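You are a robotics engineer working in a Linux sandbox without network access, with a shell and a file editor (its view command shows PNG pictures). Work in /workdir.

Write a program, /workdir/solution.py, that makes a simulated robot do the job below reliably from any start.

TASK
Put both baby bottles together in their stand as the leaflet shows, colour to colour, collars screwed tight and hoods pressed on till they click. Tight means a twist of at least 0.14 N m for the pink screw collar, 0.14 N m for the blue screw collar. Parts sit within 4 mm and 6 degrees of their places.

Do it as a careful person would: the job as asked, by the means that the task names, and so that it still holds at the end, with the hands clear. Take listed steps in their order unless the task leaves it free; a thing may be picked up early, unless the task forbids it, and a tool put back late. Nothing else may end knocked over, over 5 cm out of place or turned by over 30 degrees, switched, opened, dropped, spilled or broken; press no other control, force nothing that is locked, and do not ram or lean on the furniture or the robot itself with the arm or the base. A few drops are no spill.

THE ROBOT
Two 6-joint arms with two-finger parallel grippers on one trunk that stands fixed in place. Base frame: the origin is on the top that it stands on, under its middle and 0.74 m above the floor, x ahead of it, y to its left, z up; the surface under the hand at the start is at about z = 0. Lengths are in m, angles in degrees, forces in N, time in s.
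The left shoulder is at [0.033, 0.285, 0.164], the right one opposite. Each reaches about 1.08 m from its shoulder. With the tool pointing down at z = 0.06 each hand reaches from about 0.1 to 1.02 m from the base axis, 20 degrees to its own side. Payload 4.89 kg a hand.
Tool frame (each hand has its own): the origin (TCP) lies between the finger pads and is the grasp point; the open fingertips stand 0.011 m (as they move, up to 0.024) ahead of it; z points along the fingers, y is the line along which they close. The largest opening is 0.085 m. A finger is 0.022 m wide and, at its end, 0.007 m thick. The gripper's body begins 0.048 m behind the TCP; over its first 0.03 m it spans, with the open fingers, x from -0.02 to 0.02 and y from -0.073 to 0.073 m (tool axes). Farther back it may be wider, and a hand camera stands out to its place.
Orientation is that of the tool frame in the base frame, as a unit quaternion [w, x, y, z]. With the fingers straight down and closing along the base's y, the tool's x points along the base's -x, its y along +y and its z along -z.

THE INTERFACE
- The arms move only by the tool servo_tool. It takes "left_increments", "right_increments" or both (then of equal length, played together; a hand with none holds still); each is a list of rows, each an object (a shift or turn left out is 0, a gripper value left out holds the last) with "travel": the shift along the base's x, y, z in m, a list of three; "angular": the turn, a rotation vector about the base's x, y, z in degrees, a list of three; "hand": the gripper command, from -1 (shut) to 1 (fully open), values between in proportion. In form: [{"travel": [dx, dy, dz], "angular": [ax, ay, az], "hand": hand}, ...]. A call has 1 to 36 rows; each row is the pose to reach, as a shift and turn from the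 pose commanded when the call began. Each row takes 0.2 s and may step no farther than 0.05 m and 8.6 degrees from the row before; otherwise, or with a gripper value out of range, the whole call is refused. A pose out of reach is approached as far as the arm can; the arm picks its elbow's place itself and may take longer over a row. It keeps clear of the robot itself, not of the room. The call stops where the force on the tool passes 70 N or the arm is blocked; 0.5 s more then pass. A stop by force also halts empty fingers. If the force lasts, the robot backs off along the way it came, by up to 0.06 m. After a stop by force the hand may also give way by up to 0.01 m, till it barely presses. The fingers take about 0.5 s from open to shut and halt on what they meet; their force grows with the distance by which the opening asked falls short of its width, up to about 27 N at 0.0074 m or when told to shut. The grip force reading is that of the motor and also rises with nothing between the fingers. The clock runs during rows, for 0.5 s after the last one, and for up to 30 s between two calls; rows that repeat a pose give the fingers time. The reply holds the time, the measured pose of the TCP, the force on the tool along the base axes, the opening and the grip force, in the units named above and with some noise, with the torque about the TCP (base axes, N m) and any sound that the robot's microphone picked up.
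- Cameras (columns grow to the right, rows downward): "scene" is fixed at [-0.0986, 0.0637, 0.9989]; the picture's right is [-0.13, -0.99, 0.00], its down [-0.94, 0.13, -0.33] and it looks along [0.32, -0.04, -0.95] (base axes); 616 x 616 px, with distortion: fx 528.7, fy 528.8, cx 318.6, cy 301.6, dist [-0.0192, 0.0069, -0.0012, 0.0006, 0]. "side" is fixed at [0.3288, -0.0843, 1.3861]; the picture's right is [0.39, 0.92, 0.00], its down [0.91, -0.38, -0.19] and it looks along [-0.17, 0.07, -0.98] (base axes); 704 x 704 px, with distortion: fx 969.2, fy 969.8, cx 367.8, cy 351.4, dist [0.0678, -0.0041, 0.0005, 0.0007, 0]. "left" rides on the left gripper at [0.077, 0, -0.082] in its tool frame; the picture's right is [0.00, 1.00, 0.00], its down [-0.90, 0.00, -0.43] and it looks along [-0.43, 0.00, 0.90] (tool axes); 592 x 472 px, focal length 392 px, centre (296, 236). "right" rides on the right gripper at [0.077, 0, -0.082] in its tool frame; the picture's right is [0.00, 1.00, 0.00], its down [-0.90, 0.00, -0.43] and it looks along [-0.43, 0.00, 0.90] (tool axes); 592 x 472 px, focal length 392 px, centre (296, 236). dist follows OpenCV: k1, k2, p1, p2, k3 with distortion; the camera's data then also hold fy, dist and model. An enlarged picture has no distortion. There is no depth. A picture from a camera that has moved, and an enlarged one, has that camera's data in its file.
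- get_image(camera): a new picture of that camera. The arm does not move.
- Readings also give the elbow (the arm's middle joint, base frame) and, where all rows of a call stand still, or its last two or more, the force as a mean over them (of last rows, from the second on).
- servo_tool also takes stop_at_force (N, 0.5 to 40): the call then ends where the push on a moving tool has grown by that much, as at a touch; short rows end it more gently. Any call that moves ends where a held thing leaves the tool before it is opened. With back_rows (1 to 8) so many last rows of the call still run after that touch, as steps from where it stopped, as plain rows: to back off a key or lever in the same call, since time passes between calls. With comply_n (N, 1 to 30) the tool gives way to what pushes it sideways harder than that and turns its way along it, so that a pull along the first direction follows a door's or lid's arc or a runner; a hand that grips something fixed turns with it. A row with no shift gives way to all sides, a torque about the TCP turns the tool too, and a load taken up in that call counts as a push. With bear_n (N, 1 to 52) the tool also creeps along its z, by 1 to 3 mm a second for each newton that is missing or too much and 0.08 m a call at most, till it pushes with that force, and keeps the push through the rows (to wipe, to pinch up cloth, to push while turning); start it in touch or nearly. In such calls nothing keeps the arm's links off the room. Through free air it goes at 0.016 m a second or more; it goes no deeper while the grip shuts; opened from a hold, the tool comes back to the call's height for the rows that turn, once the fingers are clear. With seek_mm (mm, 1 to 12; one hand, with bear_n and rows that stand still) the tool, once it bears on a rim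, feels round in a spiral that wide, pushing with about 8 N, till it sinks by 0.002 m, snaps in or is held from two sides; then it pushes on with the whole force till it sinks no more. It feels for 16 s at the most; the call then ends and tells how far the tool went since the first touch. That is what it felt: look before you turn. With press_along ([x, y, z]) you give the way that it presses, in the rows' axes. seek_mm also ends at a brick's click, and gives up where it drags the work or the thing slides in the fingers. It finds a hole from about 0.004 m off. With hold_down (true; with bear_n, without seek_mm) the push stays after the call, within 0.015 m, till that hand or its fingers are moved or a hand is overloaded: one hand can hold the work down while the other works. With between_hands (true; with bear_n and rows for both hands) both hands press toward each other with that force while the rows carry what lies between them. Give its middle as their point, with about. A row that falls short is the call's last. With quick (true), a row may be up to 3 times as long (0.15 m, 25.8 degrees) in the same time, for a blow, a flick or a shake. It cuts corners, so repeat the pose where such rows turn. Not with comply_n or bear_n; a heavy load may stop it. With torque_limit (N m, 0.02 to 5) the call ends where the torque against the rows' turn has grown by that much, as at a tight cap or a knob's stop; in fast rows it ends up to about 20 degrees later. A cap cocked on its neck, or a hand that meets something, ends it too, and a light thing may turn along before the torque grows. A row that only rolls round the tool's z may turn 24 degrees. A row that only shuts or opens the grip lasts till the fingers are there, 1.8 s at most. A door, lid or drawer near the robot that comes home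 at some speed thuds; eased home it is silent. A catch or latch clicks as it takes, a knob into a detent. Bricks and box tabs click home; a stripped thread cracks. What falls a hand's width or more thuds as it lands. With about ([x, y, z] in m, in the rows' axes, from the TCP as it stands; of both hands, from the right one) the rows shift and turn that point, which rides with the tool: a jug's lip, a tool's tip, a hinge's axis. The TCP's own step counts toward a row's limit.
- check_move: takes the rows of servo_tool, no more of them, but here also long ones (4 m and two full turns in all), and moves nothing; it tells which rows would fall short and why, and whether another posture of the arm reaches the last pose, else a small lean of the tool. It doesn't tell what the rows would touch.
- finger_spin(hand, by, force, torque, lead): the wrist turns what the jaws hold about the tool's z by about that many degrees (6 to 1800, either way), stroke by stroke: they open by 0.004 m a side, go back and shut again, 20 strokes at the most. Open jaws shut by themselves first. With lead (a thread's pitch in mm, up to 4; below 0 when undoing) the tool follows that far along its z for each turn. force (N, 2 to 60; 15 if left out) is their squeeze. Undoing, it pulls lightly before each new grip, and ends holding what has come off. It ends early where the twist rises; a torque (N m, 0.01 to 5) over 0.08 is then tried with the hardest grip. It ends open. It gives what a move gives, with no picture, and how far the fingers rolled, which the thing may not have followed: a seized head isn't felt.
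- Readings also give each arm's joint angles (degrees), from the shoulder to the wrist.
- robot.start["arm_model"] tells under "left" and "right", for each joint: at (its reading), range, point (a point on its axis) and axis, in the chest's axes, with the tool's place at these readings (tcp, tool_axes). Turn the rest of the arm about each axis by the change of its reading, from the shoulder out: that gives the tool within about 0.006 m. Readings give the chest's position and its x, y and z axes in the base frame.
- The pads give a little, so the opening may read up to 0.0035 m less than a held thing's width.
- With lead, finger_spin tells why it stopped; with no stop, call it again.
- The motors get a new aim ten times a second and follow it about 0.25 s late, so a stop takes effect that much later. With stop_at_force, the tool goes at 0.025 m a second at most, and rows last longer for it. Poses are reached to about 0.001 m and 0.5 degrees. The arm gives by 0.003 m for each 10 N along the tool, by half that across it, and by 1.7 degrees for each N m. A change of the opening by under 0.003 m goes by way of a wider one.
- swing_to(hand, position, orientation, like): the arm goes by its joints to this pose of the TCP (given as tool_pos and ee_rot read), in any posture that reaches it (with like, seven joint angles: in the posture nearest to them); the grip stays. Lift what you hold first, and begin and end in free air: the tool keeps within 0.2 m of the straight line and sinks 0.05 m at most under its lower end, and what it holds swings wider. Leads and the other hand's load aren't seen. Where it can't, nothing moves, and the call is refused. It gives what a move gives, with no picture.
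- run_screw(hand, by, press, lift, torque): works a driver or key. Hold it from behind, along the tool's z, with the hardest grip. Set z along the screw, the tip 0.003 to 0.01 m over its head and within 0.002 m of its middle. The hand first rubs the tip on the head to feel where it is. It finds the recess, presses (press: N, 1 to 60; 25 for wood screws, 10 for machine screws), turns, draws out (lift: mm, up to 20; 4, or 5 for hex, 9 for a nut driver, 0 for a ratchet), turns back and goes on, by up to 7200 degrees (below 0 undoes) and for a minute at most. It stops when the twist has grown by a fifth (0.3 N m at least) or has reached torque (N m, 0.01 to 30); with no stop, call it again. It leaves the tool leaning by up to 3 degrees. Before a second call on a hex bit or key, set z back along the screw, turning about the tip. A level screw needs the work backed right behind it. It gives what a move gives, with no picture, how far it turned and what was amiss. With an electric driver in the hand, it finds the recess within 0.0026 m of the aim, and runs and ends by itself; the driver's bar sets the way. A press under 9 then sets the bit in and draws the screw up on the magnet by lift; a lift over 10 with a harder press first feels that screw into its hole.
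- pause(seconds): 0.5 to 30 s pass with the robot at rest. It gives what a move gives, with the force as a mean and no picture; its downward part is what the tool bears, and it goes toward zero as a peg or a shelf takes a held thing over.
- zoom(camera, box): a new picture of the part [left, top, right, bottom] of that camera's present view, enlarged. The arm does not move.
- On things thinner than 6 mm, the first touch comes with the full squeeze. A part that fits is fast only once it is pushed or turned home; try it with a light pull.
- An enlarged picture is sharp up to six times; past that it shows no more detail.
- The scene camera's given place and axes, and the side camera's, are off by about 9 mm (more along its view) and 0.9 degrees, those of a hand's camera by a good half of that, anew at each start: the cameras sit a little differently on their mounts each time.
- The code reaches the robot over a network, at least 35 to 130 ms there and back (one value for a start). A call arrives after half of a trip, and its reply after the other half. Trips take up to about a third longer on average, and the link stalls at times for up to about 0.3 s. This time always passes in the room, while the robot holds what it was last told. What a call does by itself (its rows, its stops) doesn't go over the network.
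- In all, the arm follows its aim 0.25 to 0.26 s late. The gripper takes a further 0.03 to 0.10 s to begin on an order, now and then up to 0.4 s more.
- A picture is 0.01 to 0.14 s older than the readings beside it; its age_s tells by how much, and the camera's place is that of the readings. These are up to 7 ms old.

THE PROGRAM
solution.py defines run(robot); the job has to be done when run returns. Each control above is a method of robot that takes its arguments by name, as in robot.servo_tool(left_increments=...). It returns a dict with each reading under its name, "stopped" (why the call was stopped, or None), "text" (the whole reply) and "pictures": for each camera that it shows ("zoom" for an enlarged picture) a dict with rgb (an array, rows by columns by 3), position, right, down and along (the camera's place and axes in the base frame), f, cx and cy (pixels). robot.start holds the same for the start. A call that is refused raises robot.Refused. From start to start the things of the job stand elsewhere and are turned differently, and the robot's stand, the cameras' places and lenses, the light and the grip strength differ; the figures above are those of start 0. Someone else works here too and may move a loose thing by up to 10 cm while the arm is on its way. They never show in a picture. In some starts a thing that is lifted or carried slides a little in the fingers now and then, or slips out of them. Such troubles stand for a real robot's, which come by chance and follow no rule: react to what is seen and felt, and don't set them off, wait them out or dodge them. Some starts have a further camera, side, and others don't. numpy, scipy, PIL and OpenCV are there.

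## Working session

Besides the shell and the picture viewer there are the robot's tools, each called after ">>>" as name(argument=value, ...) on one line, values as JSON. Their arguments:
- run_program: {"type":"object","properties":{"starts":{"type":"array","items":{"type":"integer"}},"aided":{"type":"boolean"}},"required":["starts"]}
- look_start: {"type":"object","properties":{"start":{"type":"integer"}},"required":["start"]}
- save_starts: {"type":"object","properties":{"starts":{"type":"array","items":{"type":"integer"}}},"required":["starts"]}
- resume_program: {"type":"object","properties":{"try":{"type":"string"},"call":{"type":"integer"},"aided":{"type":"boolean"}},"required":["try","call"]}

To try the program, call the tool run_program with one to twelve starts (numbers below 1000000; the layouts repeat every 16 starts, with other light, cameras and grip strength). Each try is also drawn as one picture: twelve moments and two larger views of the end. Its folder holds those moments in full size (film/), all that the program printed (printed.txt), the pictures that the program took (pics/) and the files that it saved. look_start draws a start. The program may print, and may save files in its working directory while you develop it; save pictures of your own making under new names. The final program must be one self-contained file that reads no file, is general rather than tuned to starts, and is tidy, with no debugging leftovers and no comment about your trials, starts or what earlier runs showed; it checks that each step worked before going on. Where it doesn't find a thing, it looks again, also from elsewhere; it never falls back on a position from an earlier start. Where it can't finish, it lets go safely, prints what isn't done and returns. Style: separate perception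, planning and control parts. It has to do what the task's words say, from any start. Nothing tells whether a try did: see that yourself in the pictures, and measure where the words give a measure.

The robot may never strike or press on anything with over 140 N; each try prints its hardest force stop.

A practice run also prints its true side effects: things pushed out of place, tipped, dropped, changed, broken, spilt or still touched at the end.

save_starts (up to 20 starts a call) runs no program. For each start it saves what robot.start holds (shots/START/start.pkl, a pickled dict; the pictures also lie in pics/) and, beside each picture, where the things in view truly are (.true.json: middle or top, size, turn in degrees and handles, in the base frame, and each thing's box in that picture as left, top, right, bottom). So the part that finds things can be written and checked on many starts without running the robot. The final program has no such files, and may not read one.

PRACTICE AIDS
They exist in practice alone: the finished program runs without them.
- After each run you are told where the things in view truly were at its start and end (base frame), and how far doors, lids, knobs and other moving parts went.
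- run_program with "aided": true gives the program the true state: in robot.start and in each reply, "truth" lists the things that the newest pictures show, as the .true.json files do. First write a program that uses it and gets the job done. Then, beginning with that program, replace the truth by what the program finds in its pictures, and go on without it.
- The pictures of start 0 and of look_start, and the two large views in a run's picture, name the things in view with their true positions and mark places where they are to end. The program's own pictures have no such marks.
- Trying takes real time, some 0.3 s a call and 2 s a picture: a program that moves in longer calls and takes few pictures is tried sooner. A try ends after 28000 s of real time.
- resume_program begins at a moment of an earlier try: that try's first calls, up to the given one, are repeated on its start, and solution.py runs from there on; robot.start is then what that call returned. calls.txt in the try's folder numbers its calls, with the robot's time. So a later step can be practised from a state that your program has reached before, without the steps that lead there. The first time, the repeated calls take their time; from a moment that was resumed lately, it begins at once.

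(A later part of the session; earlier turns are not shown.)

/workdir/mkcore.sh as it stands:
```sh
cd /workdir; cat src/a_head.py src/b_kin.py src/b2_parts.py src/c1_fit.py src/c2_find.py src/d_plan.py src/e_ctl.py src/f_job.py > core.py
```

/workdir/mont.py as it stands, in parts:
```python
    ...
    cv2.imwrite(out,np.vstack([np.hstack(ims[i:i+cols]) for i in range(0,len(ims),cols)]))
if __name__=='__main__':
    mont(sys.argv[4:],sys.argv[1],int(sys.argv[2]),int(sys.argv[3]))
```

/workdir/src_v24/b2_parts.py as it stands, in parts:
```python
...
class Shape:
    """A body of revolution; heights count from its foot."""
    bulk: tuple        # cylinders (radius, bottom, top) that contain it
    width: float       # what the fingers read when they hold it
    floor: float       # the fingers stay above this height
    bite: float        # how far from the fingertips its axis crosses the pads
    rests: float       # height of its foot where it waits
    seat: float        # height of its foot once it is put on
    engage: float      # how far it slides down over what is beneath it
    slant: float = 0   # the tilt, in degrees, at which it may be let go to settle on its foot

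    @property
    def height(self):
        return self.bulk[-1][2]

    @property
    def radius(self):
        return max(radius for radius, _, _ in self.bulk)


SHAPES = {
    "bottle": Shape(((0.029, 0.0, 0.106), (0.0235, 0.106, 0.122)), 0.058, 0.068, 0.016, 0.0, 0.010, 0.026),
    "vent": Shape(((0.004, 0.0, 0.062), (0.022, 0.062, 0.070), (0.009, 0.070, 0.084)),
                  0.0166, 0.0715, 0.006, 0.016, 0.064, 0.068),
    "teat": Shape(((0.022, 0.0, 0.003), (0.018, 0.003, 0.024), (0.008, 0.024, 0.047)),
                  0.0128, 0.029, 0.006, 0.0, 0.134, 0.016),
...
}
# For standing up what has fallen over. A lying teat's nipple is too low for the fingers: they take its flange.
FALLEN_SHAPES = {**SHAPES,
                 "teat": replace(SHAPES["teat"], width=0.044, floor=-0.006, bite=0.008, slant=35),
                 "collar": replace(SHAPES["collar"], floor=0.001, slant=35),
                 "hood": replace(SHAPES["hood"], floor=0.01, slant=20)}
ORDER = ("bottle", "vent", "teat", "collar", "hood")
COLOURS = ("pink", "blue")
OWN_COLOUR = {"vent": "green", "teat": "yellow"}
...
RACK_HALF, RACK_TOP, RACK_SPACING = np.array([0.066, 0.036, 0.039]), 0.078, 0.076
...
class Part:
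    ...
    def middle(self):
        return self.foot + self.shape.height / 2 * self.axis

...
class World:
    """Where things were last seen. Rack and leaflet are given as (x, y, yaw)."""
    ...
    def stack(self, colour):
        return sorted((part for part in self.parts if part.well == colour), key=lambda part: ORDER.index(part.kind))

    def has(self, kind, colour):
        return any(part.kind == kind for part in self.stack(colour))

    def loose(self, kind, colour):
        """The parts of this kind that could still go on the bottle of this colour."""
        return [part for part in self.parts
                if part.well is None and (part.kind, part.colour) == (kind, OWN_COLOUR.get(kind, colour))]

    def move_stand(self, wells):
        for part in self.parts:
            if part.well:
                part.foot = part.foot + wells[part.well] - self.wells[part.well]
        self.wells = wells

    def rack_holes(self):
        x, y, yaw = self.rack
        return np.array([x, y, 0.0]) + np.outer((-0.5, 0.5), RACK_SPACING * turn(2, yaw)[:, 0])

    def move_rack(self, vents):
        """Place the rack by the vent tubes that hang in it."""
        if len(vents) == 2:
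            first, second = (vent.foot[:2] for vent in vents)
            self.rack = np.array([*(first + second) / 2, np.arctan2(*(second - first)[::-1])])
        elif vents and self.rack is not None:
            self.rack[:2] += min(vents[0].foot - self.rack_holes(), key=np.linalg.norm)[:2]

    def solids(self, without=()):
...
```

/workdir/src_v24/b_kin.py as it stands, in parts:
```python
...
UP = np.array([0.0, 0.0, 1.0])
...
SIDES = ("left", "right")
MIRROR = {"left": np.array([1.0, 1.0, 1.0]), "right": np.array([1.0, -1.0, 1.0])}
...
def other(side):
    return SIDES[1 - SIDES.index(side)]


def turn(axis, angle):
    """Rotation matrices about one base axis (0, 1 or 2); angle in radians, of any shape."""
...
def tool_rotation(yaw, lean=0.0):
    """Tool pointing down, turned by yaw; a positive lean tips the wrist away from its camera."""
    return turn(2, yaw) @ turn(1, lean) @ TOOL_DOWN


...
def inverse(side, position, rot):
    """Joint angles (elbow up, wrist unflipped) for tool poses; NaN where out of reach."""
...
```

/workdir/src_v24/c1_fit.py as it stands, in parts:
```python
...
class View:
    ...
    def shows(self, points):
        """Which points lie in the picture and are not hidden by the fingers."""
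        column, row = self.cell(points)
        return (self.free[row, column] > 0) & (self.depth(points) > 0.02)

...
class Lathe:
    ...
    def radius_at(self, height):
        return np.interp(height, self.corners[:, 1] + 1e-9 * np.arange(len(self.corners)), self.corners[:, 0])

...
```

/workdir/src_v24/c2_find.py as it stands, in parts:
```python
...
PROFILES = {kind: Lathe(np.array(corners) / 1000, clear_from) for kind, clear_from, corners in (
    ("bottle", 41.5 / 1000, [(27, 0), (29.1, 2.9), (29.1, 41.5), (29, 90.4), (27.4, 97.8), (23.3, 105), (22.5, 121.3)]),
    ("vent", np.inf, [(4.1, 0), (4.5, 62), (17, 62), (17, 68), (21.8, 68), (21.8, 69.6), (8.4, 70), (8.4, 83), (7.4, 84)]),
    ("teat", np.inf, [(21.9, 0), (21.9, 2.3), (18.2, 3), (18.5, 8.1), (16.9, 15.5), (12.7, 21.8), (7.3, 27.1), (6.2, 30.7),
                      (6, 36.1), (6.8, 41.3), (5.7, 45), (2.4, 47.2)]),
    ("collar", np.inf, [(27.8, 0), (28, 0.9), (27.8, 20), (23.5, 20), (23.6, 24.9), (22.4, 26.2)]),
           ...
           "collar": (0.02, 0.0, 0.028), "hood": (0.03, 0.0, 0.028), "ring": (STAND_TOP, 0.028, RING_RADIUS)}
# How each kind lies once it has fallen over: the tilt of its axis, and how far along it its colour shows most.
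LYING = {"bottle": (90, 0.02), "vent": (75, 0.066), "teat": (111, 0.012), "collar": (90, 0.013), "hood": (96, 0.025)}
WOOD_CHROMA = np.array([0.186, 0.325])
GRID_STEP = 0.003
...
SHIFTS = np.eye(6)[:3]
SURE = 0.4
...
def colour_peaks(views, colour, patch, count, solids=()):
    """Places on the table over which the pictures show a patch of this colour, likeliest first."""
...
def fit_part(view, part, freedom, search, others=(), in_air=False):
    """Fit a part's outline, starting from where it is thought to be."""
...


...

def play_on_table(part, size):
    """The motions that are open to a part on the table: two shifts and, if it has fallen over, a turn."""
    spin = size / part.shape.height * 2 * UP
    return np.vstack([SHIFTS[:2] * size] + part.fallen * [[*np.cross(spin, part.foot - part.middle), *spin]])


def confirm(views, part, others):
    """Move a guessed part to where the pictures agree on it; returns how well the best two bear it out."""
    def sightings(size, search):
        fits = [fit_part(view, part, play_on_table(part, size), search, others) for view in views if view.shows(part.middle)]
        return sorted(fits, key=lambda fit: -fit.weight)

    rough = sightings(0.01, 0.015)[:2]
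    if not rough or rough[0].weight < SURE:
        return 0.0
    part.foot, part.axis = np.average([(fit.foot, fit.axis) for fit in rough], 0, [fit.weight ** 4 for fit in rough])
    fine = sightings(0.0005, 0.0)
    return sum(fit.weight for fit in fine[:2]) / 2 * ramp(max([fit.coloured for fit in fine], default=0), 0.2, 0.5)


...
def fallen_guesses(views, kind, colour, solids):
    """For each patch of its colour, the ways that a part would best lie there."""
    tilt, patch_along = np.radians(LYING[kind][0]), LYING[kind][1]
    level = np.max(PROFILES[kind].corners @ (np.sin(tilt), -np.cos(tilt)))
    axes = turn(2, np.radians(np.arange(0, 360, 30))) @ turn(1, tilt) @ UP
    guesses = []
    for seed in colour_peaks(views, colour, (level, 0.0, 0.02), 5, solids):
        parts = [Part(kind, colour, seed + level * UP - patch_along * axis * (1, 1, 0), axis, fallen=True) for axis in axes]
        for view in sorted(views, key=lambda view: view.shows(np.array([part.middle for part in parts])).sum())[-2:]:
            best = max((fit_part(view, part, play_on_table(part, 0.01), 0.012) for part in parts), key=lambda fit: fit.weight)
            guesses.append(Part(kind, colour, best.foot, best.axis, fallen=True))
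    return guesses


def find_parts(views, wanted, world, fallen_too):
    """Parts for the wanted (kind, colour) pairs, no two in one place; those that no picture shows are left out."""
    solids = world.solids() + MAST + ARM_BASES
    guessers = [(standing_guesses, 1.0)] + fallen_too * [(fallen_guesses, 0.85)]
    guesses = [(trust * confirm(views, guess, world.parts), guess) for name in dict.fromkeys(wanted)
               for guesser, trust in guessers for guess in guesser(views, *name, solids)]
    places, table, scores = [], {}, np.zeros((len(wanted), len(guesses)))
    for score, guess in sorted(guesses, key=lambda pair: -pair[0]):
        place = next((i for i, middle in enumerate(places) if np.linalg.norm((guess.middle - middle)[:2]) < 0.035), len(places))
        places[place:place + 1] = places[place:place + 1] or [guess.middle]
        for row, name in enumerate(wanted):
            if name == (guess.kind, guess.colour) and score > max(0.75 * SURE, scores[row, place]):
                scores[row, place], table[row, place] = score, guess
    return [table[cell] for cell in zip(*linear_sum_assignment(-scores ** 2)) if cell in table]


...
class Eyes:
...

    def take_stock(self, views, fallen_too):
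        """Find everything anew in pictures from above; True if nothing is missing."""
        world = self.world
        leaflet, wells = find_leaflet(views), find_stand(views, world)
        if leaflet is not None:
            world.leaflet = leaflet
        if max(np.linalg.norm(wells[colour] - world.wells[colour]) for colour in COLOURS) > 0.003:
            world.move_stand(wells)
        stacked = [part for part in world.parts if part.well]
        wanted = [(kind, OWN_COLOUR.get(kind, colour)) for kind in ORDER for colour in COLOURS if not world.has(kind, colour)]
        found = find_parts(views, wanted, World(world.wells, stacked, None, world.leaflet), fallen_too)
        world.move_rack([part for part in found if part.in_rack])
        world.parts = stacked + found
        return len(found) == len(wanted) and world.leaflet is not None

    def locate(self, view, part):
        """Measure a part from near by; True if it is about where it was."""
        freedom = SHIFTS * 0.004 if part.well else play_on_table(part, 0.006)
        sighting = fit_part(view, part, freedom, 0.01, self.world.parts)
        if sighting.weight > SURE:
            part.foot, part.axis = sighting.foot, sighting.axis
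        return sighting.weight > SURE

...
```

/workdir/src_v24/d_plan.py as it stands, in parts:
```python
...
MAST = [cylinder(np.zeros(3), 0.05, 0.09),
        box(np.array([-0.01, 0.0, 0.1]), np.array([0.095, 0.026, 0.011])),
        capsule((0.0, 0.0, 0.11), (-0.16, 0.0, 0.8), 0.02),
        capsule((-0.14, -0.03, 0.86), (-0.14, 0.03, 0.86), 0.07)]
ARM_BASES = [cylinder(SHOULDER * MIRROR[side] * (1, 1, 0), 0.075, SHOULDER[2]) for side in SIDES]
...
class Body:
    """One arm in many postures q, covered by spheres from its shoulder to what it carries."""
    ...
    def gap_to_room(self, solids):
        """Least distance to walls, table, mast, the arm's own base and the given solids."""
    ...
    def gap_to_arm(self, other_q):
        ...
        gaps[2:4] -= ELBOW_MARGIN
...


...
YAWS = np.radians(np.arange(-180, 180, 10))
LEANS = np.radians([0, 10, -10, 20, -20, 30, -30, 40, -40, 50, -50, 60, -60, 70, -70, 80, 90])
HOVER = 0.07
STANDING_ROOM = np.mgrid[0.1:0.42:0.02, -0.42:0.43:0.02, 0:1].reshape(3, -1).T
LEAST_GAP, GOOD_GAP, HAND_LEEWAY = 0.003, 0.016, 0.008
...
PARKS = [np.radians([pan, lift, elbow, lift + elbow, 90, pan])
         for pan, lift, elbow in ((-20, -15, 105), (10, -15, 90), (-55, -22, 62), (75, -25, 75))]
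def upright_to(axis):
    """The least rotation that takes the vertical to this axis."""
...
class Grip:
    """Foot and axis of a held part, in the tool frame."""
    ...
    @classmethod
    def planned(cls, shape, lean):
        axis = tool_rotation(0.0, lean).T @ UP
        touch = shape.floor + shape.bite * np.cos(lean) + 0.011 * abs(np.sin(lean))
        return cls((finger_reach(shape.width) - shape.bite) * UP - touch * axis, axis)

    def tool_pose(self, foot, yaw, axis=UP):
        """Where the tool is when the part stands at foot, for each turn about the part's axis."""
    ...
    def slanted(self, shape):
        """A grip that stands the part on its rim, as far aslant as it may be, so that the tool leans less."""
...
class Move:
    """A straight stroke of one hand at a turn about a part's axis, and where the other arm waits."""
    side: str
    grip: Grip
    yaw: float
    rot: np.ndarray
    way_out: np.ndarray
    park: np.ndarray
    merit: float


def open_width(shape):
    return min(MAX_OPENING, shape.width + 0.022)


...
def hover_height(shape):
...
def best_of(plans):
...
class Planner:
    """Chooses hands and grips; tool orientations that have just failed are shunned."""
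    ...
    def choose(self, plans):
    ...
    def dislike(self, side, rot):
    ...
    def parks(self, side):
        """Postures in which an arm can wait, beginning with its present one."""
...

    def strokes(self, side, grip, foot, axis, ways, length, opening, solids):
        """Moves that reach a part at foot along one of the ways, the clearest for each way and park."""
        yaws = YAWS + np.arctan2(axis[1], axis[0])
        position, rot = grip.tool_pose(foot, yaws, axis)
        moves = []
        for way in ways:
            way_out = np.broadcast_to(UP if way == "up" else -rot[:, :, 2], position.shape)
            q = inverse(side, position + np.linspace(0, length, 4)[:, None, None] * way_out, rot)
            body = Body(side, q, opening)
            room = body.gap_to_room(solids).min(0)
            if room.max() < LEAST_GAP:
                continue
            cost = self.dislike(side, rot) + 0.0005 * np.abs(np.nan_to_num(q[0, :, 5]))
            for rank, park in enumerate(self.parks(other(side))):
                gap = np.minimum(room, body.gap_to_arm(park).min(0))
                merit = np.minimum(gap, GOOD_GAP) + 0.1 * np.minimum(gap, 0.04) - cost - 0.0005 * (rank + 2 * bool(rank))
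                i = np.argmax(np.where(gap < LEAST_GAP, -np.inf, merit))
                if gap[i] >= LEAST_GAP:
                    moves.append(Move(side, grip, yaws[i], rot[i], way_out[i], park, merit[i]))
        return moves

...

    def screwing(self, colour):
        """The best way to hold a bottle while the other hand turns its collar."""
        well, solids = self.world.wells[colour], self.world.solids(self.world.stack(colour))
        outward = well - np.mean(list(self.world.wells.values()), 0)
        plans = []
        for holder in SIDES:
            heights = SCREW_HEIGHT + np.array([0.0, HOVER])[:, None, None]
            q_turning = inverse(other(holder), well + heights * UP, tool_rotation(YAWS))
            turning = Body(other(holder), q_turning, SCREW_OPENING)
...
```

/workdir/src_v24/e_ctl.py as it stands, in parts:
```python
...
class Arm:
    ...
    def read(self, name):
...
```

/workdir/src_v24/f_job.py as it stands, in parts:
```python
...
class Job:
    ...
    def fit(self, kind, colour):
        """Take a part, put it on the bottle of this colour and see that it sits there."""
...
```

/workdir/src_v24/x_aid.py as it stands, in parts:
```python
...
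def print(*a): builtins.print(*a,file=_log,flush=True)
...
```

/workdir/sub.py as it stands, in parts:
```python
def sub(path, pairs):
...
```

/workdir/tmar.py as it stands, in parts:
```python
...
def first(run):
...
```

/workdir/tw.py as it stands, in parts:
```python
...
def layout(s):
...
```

```bash
cd /workdir && grep -h TAKE runs/02[01]_*/log.txt runs/025*/log.txt | sed 's/.*TAKE [0-9]* [a-z]* \([a-z*]*\) .*lean \([-0-9]*\).*/\1 \2/' | sort | uniq -c | awk '{printf "%s:%s=%s ",$2,$3,$1}'; echo
cat > /tmp/e.py <<'EOF'
import sys; sys.path.insert(0,'/workdir')
from sub import sub
sub('src/b2_parts.py',[
('''    slant: float = 0   # the tilt, in degrees, at which it may be let go to settle on its foot
''','''    slant: float = 0       # the tilt, in degrees, at which it may be let go to settle on its foot
    lean: float = 60       # the greatest angle, in degrees, between its axis and the fingers
    play: float = 0.022    # how much wider than it the fingers open
    lower: tuple = (0.0,)  # by how much the fingers may go below its floor
'''),
('''    bulk: tuple        # cylinders (radius, bottom, top) that contain it
    width: float       # what the fingers read when they hold it
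    floor: float       # the fingers stay above this height
    bite: float        # how far from the fingertips its axis crosses the pads
    rests: float       # height of its foot where it waits
    seat: float        # height of its foot once it is put on
    engage: float      # how far it slides down over what is beneath it
''','''    bulk: tuple            # cylinders (radius, bottom, top) that contain it
    width: float           # what the fingers read when they hold it
    floor: float           # the fingers stay above this height
    bite: float            # how far from the fingertips its axis crosses the pads
    rests: float           # height of its foot where it waits
    seat: float            # height of its foot once it is put on
    engage: float          # how far it slides down over what is beneath it
'''),
('''# For standing up what has fallen over. A lying teat's nipple is too low for the fingers: they take its flange.
FALLEN_SHAPES = {**SHAPES,
                 "teat": replace(SHAPES["teat"], width=0.044, floor=-0.006, bite=0.008, slant=35),
                 "collar": replace(SHAPES["collar"], floor=0.001, slant=35),
                 "hood": replace(SHAPES["hood"], floor=0.01, slant=20)}
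''','''# For picking up what has fallen over. A lying teat's nipple is too low for the fingers: they take its flange.
FALLEN_SHAPES = {kind: replace(SHAPES[kind], play=0.014, **changes) for kind, changes in (
    ("bottle", dict(lean=130, lower=(0.0, 0.025, 0.05))),
    ("vent", dict(lean=90)),
    ("teat", dict(lean=130, slant=35, width=0.044, floor=-0.006, bite=0.008)),
    ("collar", dict(lean=130, slant=35, floor=0.001)),
    ("hood", dict(lean=130, slant=20, floor=0.01)))}
'''),
('''    def move_stand(self, wells):''','''    def seat(self, kind, colour):
        """A part of this kind as it sits on the bottle of this colour."""
        return Part(kind, OWN_COLOUR.get(kind, colour), self.wells[colour] + SHAPES[kind].seat * UP, well=colour)

    def sits(self, part):
        return np.linalg.norm(part.foot - self.seat(part.kind, part.well).foot) < 0.005

    def move_stand(self, wells):'''),
('''    def rack_holes(self):
        x, y, yaw = self.rack
        return np.array([x, y, 0.0]) + np.outer((-0.5, 0.5), RACK_SPACING * turn(2, yaw)[:, 0])

''',''),
('''            self.rack[:2] += min(vents[0].foot - self.rack_holes(), key=np.linalg.norm)[:2]
''','''            holes = self.rack[:2] + np.outer((-0.5, 0.5), RACK_SPACING * turn(2, self.rack[2])[:2, 0])
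            self.rack[:2] += min(vents[0].foot[:2] - holes, key=np.linalg.norm)
'''),
])
sub('src/c2_find.py',[
('''# How each kind lies once it has fallen over: the tilt of its axis, and how far along it its colour shows most.
LYING = {"bottle": (90, 0.02), "vent": (75, 0.066), "teat": (111, 0.012), "collar": (90, 0.013), "hood": (96, 0.025)}
''','''# The tilts at which a fallen part comes to rest: on its own first, then propped up by something.
TILTS = {"bottle": (90, 72, 54), "vent": (75, 50, 25, 0), "teat": (111,), "collar": (90,), "hood": (96,)}
COLOURED_AT = {"bottle": 0.02, "vent": 0.066, "teat": 0.012, "collar": 0.013, "hood": 0.025}
'''),
('''def play_on_table(part, size):
    """The motions that are open to a part on the table: two shifts and, if it has fallen over, a turn."""
    spin = size / part.shape.height * 2 * UP
    return np.vstack([SHIFTS[:2] * size] + part.fallen * [[*np.cross(spin, part.foot - part.middle), *spin]])
''','''def lowest_point(part):
    down = part.axis[2] * part.axis - UP
    points = part.foot + PROFILES[part.kind].corners @ (down / (np.linalg.norm(down) + 1e-9), part.axis)
    return points[np.argmin(points[:, 2])]


def move_part(part, foot, axis):
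    """Give a part a new pose; one that has fallen over stays on the table."""
    part.foot, part.axis = foot, axis / np.linalg.norm(axis)
    if part.fallen:
        part.foot = foot - lowest_point(part)[2] * UP
    return part


def lying(kind, colour, place, heading, tilt):
    """A fallen part with its most coloured stretch over this place."""
    axis = turn(2, np.radians(heading)) @ turn(1, np.radians(tilt)) @ UP
    return move_part(Part(kind, colour, place, fallen=True), place - COLOURED_AT[kind] * axis, axis)


def play_of(part, size):
    """The motions that are open to a part where it rests."""
    if part.well:
        return SHIFTS * size * 2 / 3
    turns = [(part.middle, 2 * size / part.shape.height * UP), (lowest_point(part), 10 * size * np.cross(UP, part.axis))]
    return np.vstack([SHIFTS[:2] * size] + [[*np.cross(spin, part.foot - pivot), *spin] for pivot, spin in turns * part.fallen])
'''),
('''fit_part(view, part, play_on_table(part, size), search, others) for view in views''','''fit_part(view, part, play_of(part, size), search, others) for view in views'''),
('''    part.foot, part.axis = np.average([(fit.foot, fit.axis) for fit in rough], 0, [fit.weight ** 4 for fit in rough])
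''','''    move_part(part, *np.average([(fit.foot, fit.axis) for fit in rough], 0, [fit.weight ** 4 for fit in rough]))
'''),
('''    tilt, patch_along = np.radians(LYING[kind][0]), LYING[kind][1]
    level = np.max(PROFILES[kind].corners @ (np.sin(tilt), -np.cos(tilt)))
    axes = turn(2, np.radians(np.arange(0, 360, 30))) @ turn(1, tilt) @ UP
    guesses = []
    for seed in colour_peaks(views, colour, (level, 0.0, 0.02), 5, solids):
        parts = [Part(kind, colour, seed + level * UP - patch_along * axis * (1, 1, 0), axis, fallen=True) for axis in axes]
        for view in sorted(views, key=lambda view: view.shows(np.array([part.middle for part in parts])).sum())[-2:]:
            best = max((fit_part(view, part, play_on_table(part, 0.01), 0.012) for part in parts), key=lambda fit: fit.weight)
            guesses.append(Part(kind, colour, best.foot, best.axis, fallen=True))
    return guesses
''','''    guesses = []
    for tilt in TILTS[kind]:
        model = lying(kind, colour, 0 * UP, 0, tilt)
        for seed in colour_peaks(views, colour, ((model.foot + COLOURED_AT[kind] * model.axis)[2], 0.0, 0.02), 4, solids):
            parts = [lying(kind, colour, seed, heading, tilt) for heading in range(0, 360, 30)]
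            for view in sorted(views, key=lambda view: view.shows(np.array([part.middle for part in parts])).sum())[-2:]:
                best = max((fit_part(view, part, play_of(part, 0.01), 0.012) for part in parts), key=lambda fit: fit.weight)
                guesses.append(move_part(replace(model), best.foot, best.axis))
    return guesses
'''),
('''def find_parts(views, wanted, world, fallen_too):
    """Parts for the wanted (kind, colour) pairs, no two in one place; those that no picture shows are left out."""
    solids = world.solids() + MAST + ARM_BASES
    guessers = [(standing_guesses, 1.0)] + fallen_too * [(fallen_guesses, 0.85)]
    guesses = [(trust * confirm(views, guess, world.parts), guess) for name in dict.fromkeys(wanted)
               for guesser, trust in guessers for guess in guesser(views, *name, solids)]
    places, table, scores = [], {}, np.zeros((len(wanted), len(guesses)))
''','''def find_parts(views, wanted, world, fallen_too, seated):
    """Parts for the wanted (kind, colour) pairs, no two in one place; those that no picture shows are left out.

    They are sought on the table and at the places on the bottles that are given as seated.
    """
    solids = world.solids() + MAST + ARM_BASES
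    guessers = [(standing_guesses, 1.0)] + fallen_too * [(fallen_guesses, 0.85)]
    guesses = [(trust * confirm(views, guess, world.parts), guess) for name in dict.fromkeys(wanted)
               for guesser, trust in guessers for guess in guesser(views, *name, solids)]
    guesses += [(confirm(views, guess, world.parts) * world.sits(guess), guess) for guess in seated]
    places, table, scores = [], {}, np.zeros((len(wanted), len(guesses)))
'''),
('''    def take_stock(self, views, fallen_too):
        """Find everything anew in pictures from above; True if nothing is missing."""''','''    def take_stock(self, views, fallen_too, offered=()):
        """Find everything anew in pictures from above; True if nothing is missing.

        Offered are the (kind, colour) pairs of parts that have been brought to their bottle and may be on it.
        """'''),
('''        found = find_parts(views, wanted, World(world.wells, stacked, None, world.leaflet), fallen_too)
''','''        seated = [world.seat(*name) for name in offered if not world.has(*name)]
        found = find_parts(views, wanted, World(world.wells, stacked, None, world.leaflet), fallen_too, seated)
'''),
('''        freedom = SHIFTS * 0.004 if part.well else play_on_table(part, 0.006)
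        sighting = fit_part(view, part, freedom, 0.01, self.world.parts)
        if sighting.weight > SURE:
            part.foot, part.axis = sighting.foot, sighting.axis
''','''        sighting = fit_part(view, part, play_of(part, 0.006), 0.01, self.world.parts)
        if sighting.weight > SURE:
            move_part(part, sighting.foot, sighting.axis)
'''),
])
s=open('src/d_plan.py').read()
a=s.index('    def strokes(self'); b=s.index('    def screwing(self')
s=s[:a]+'''    def strokes(self, side, grip, part, ways, length, solids):
        """Moves that reach a part along one of the ways, the clearest for each way and park."""
        yaws = YAWS + np.arctan2(part.axis[1], part.axis[0])
        position, rot = grip.tool_pose(part.foot, yaws, part.axis)
        lean = np.arccos(np.clip(-rot[:, 2, 2], -1, 1))
        moves = []
        for way in ways:
            way_out = np.broadcast_to(UP if way == "up" else -rot[:, :, 2], position.shape)
            q = inverse(side, position + np.linspace(0, length, 4)[:, None, None] * way_out, rot)
            body = Body(side, q, open_width(part.shape))
            room = body.gap_to_room(solids).min(0)
            if room.max() < LEAST_GAP:
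                continue
            cost = self.dislike(side, rot) + 0.012 * lean ** 2 + 0.003 * lean + 0.0005 * np.abs(np.nan_to_num(q[0, :, 5]))
            for rank, park in enumerate(self.parks(other(side))):
                gap = np.minimum(room, body.gap_to_arm(park).min(0))
                merit = np.minimum(gap, GOOD_GAP) + 0.1 * np.minimum(gap, 0.04) - cost - 0.0005 * (rank + 2 * bool(rank))
                i = np.argmax(np.where(gap < LEAST_GAP, -np.inf, merit))
                if gap[i] >= LEAST_GAP:
                    moves.append(Move(side, grip, yaws[i], rot[i], way_out[i], park, merit[i], part))
        return moves

    def lowerings(self, side, part, grip, goal):
        """Moves that lower a held part till it is at its goal: on a bottle, or standing or lying on the table."""
        if goal.well and -grip.axis[2] < np.cos(MOST_LEAN_TO_FIT):
            return []
        grip = grip if goal.fallen else grip.slanted(part.shape)
        solids = self.world.solids([part, *(self.world.stack(goal.well) if goal.well else ())])
        return self.strokes(side, grip, replace(goal, fallen=part.fallen), ["up"], part.shape.engage + 0.035, solids)

    def placing(self, side, part, grip, goal):
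        return self.choose(self.lowerings(side, part, grip, goal))

    def grasps(self, part):
        """The best move for each hand and grip that can take a part."""
        shape, solids = part.shape, self.world.solids([part])
        ways = ["up"] if part.in_rack else ["up", "back"]
        for side, lean, lower in itertools.product(SIDES, range(-shape.lean, shape.lean + 1, 10), shape.lower):
            move = best_of(self.strokes(side, Grip.planned(shape, np.radians(lean), lower), part, ways, hover_height(shape), solids))
            if move:
                yield replace(move, merit=move.merit - 0.003 * (part.foot[1] * MIRROR[side][1] < 0))

    def taking(self, part, goals):
        """The best way to take a part to the first of the goals that one grip can bring it to."""
        takes = sorted(self.grasps(part), key=lambda move: -move.merit)
        moves = []
        for goal in goals if takes else ():
            for take in takes:
                if moves and best_of(moves).merit >= take.merit:
                    break
                moves += [replace(take, merit=min(take.merit, put.merit), goal=goal)
                          for put in self.lowerings(take.side, part, take.grip, goal)]
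            if moves:
                break
        return self.choose(moves)

    def spots(self, part):
        """A few places on the table that have room for a part, the near ones first."""
        room = np.min([solid(STANDING_ROOM + 0.02 * UP) for solid in self.world.solids([part]) + MAST + ARM_BASES], 0)
        merit = np.minimum(room, 0.11) - 0.1 * np.linalg.norm(STANDING_ROOM - part.middle, axis=1)
        spots = []
        for i in np.argsort(-merit):
            if room[i] > 0.05 and all(np.linalg.norm(STANDING_ROOM[i] - spot) > 0.12 for spot in spots):
                spots.append(STANDING_ROOM[i])
        return spots[:4]

    def goals(self, part, seat, lying_too=True):
        """Where a part could go next, best first: on its seat, upright on the table, or lying so that it can be stood up."""
        if part.kind == "vent" or not part.fallen:
            yield seat
        if part.kind != "vent":
            yield from (Part(part.kind, part.colour, spot) for spot in self.spots(part))
        if part.fallen and lying_too:
            for spot, heading in itertools.product(self.spots(part), range(0, 360, 60)):
                goal = lying(part.kind, part.colour, spot, heading, TILTS[part.kind][0])
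                then = Planner(replace(self.world, parts=[goal if p is part else p for p in self.world.parts]), self.arms)
                if then.has_room(goal) and then.taking(goal, then.goals(goal, seat, False)):
                    yield goal

    def has_room(self, part):
        points = part.foot + np.linspace(0, part.shape.height, 6)[:, None] * part.axis
        return min(solid(points).min() for solid in self.world.solids([part]) + MAST + ARM_BASES) > part.shape.radius + 0.02

'''+s[b:]
open('src/d_plan.py','w').write(s)
sub('src/d_plan.py',[
('''LEANS = np.radians([0, 10, -10, 20, -20, 30, -30, 40, -40, 50, -50, 60, -60, 70, -70, 80, 90])
HOVER = 0.07
''','''HOVER, MOST_LEAN_TO_FIT = 0.07, np.radians(47)
'''),
('''    def planned(cls, shape, lean):
        axis = tool_rotation(0.0, lean).T @ UP
        touch = shape.floor + shape.bite * np.cos(lean) + 0.011 * abs(np.sin(lean))
''','''    def planned(cls, shape, lean, lower):
        axis = tool_rotation(0.0, lean).T @ UP
        touch = shape.floor - lower + shape.bite * max(np.cos(lean), 0) + 0.011 * abs(np.sin(lean))
'''),
('''    """A straight stroke of one hand at a turn about a part's axis, and where the other arm waits."""''','''    """A straight stroke of one hand at a turn about a part's axis, where the other arm waits and where the part goes."""'''),
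('''    park: np.ndarray
    merit: float
''','''    park: np.ndarray
    merit: float
    goal: Part
'''),
('shape.width + 0.022)','shape.width + shape.play)'),
])
EOF
python /tmp/e.py && sh mkcore.sh
cat > feas6.py <<'EOF'
from tw import *
import time,sys,collections,pickle
np.set_printoptions(precision=3,suppress=True,linewidth=200)
def state(s,k,rng):
    W=layout(s); PL=Planner(W,{a:type('A',(),dict(joints=PARKS[0])) for a in SIDES})
    for q in W.parts: q.foot[2]=q.shape.rests
    for kk in ORDER[:ORDER.index(k)]:
        for c in COLOURS:
            p=W.loose(kk,c)[0]; p.foot=W.wells[c]+p.shape.seat*UP; p.well=c
    c=COLOURS[rng.integers(2)]; p=W.loose(k,c)[0]; home=p.foot*(1,1,0); S=W.solids([p])+MAST+ARM_BASES
    def gap(q):
        h=np.linspace(0,q.shape.height,12); F=upright_to(q.axis); a=np.linspace(0,6.28,16)
        pts=q.foot+h[:,None,None]*q.axis+(PROFILES[k].radius_at(np.clip(h,0.001,h[-1]-0.002))[:,None,None]*(np.cos(a)[:,None]*F[:,0]+np.sin(a)[:,None]*F[:,1]))
        return min(f(pts.reshape(-1,3)).min() for f in S)
    while True:
        h=rng.uniform(0,360); d=turn(2,np.radians(h))[:,0]
        place=home+(0.05*d if k=='bottle' else 0)+np.r_[rng.normal(size=2)*(0.05 if k=='vent' else 0.025),0]
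        q=lying(k,p.colour,place,h,TILTS[k][0])
        if gap(q)>0: break
    roll=np.cross(UP,d)*rng.choice([-1,1]); hit=False
    for _ in range(int(rng.uniform(0,{'vent':0.02,'teat':0.03,'bottle':0.1}.get(k,0.2))/0.003)):
        n=replace(q,foot=q.foot+0.003*roll)
        if gap(n)<0: hit=True; break
        q=n
    p.foot,p.axis,p.fallen=q.foot,q.axis,True
    return W,PL,p,c,hit
if __name__=='__main__':
  rng=np.random.default_rng(int(sys.argv[1])); R=collections.defaultdict(list)
  for k in sys.argv[2:]:
    t=time.time()
    for s in range(16):
        W,PL,p,c,hit=state(s,k,rng)
        if p.middle[0]<-0.12: R[k].append('off'); continue
        m=PL.taking(p,PL.goals(p,W.seat(k,c)))
        R[k].append((f"{m.side[0]}{'S' if m.goal.well else 'L' if m.goal.fallen else 'U'}{np.degrees(np.arccos(-m.grip.axis[2])):.0f}/{np.degrees(np.arccos(-m.rot[2,2])):.0f}" if m else f'NONE{len(list(PL.grasps(p)))}{p.middle[:2].round(2)}')+'*'*hit)
    print(k,*R[k],'%.1fs'%((time.time()-t)/16),flush=True)
EOF
(python feas6.py 1 bottle vent teat > /tmp/o1 2>&1 &  python feas6.py 1 collar hood > /tmp/o2 2>&1; wait); cat /tmp/o1 /tmp/o2
```

```text
bottle:-0=40 bottle:-10=2 bottle:0=3 bottle:10=1 collar:-0=10 collar:-10=18 collar:-20=9 collar:0=2 collar:10=7 collar:20=3 hood:-0=4 hood:-10=5 hood:-20=6 hood:-30=1 hood:10=3 hood:20=5 hood:30=4 teat:-10=8 teat:-20=11 teat:-30=13 teat:10=6 teat:20=5 teat:30=7 vent:-0=43 vent:-10=1 vent:0=4 
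bottle rU50/40 lU50/44* lU50/40* rL120/36* rU50/44 lL120/36 rU50/44* NONE0[0.18 0.22]* lU90/20 rU50/41 rU60/30 rL90/20* rU50/41 rU70/28* rU60/36* rL90/20* 11.1s
vent lS40/36 lL80/11 lL90/33 lL90/42 NONE0[0.16 0.37] rL80/20 NONE0[0.32 0.28] lL90/15 lL80/30 rL90/33 lS40/43 lS40/53 lS40/43 lL80/11 lS40/39 lL90/52* 3.1s
teat lU70/42 lU80/31 rU80/33 rU90/29 lU70/41 lU90/29 lU70/41 lU60/52 rL110/9 lU90/29 lU70/41 rU80/33 rL120/13 lU70/42 lU70/42 rL130/19 2.9s
collar lU70/28 NONE0[ 0.   -0.08]* lU70/28 rU80/31* lU60/31 rU80/14 lU80/31* NONE0[ 0.02 -0.22]* rU90/30 lU80/14 off NONE0[ 0.09 -0.32]* lU60/31 NONE0[ 0.05 -0.06]* NONE0[-0.01 -0.08]* lU80/31* 3.1s
hood rU60/36 NONE0[ 0.11 -0.2 ]* rU60/36 NONE0[ 0.16 -0.4 ]* NONE0[ 0.24 -0.31] rU60/36 rU60/37 NONE0[ 0.06 -0.31]* rU70/33 NONE0[ 0.33 -0.13]* rU60/36 rU80/19* NONE0[ 0.14 -0.34] rU60/41 lU70/28 NONE0[ 0.14 -0.34]* 3.2s
```

```bash
cd /workdir && cat > /tmp/a.py <<'EOF'
import sys; sys.path.insert(0,'/workdir')
from feas6 import *
rng=np.random.default_rng(1)
for k in ('collar','hood'):
  for s in range(16):
    W,PL,p,c,hit=state(s,k,rng)
    if p.middle[0]<-0.12 or list(PL.grasps(p)): continue
    o=[]
    for bite in (p.shape.bite,0.004):
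      sh=replace(p.shape,bite=bite)
      for side in SIDES:
        best=(-1,); br=-1
        for lean in range(-130,131,10):
            g=Grip.planned(sh,np.radians(lean),0); pos,rot=g.tool_pose(p.foot,np.radians(np.arange(-180,180,5))+np.arctan2(p.axis[1],p.axis[0]),p.axis)
            for wo in (np.broadcast_to(UP,pos.shape),-rot[:,:,2]):
                B=Body(side,inverse(side,pos+np.linspace(0,0.07,4)[:,None,None]*wo,rot),open_width(sh)); room=B.gap_to_room(W.solids([p])).min(0)
                ga=np.max([B.gap_to_arm(q).min(0) for q in PARKS],0); gg=np.minimum(room,ga); i=gg.argmax(); br=max(br,room.max())
                if gg[i]>best[0]: best=(gg[i],lean,np.degrees(np.arccos(-rot[i,2,2])))
        o.append(f"{side[0]}: room {br*1000:.0f} all {best[0]*1000:.0f} {np.round(best[1:])}")
    print(k,s,p.middle[:2],'h%.0f'%np.degrees(np.arctan2(p.axis[1],p.axis[0])),hit,' | '.join(o))
EOF
python /tmp/a.py
```

```text
collar 1 [ 0.001 -0.079] h10 True l: room -6 all -6 [-90.  45.] | r: room -7 all -7 [-130.   54.] | l: room -2 all -2 [-90.  45.] | r: room -3 all -3 [130.  54.]
collar 7 [ 0.021 -0.221] h22 True l: room 2 all 2 [130.  41.] | r: room 3 all 3 [-130.   46.] | l: room 6 all 4 [-120.   33.] | r: room 7 all 7 [-130.   48.]
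collar 11 [ 0.09  -0.321] h170 True l: room 44 all -14 [-50.  61.] | r: room -10 all -10 [100.  51.] | l: room 48 all -10 [-50.  61.] | r: room -6 all -6 [-100.   51.]
collar 13 [ 0.048 -0.059] h-13 True l: room -2 all -2 [-80.  36.] | r: room -5 all -5 [-50.  46.] | l: room 4 all 4 [-60.  45.] | r: room -4 all -4 [-40.  58.]
collar 14 [-0.014 -0.078] h-148 True l: room 1 all 1 [-40.  54.] | r: room 1 all 1 [-30.  63.] | l: room 3 all 2 [70. 40.] | r: room 2 all 2 [-30.  63.]
hood 1 [ 0.11  -0.198] h114 True l: room 0 all -0 [110.  28.] | r: room -3 all -3 [-70.  39.] | l: room 14 all 11 [90. 35.] | r: room 8 all 8 [70. 43.]
hood 3 [ 0.163 -0.401] h-99 True l: room 39 all -10 [-120.   49.] | r: room -10 all -10 [120.  49.] | l: room 43 all -4 [-120.   49.] | r: room -4 all -4 [-120.   49.]
hood 4 [ 0.239 -0.308] h-68 False l: room -3 all -3 [-120.   37.] | r: room -3 all -3 [-130.   43.] | l: room 1 all 1 [120.  41.] | r: room 0 all 0 [130.  46.]
hood 7 [ 0.056 -0.311] h164 True l: room 45 all -9 [-50.  56.] | r: room -8 all -8 [-70.  47.] | l: room 52 all -5 [50. 56.] | r: room -3 all -3 [-90.  45.]
hood 9 [ 0.331 -0.129] h113 True l: room 1 all 1 [90. 26.] | r: room 3 all 3 [80. 30.] | l: room 13 all 13 [100.  35.] | r: room 15 all 15 [80. 38.]
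hood 12 [ 0.144 -0.338] h-83 False l: room 37 all 2 [-120.   31.] | r: room 2 all 2 [-130.   35.] | l: room 40 all 8 [-120.   37.] | r: room 8 all 8 [120.  37.]
hood 15 [ 0.135 -0.34 ] h-21 True l: room 43 all -7 [-50.  56.] | r: room -7 all -7 [-50.  56.] | l: room 49 all -3 [70. 47.] | r: room -3 all -3 [-90.  45.]
```

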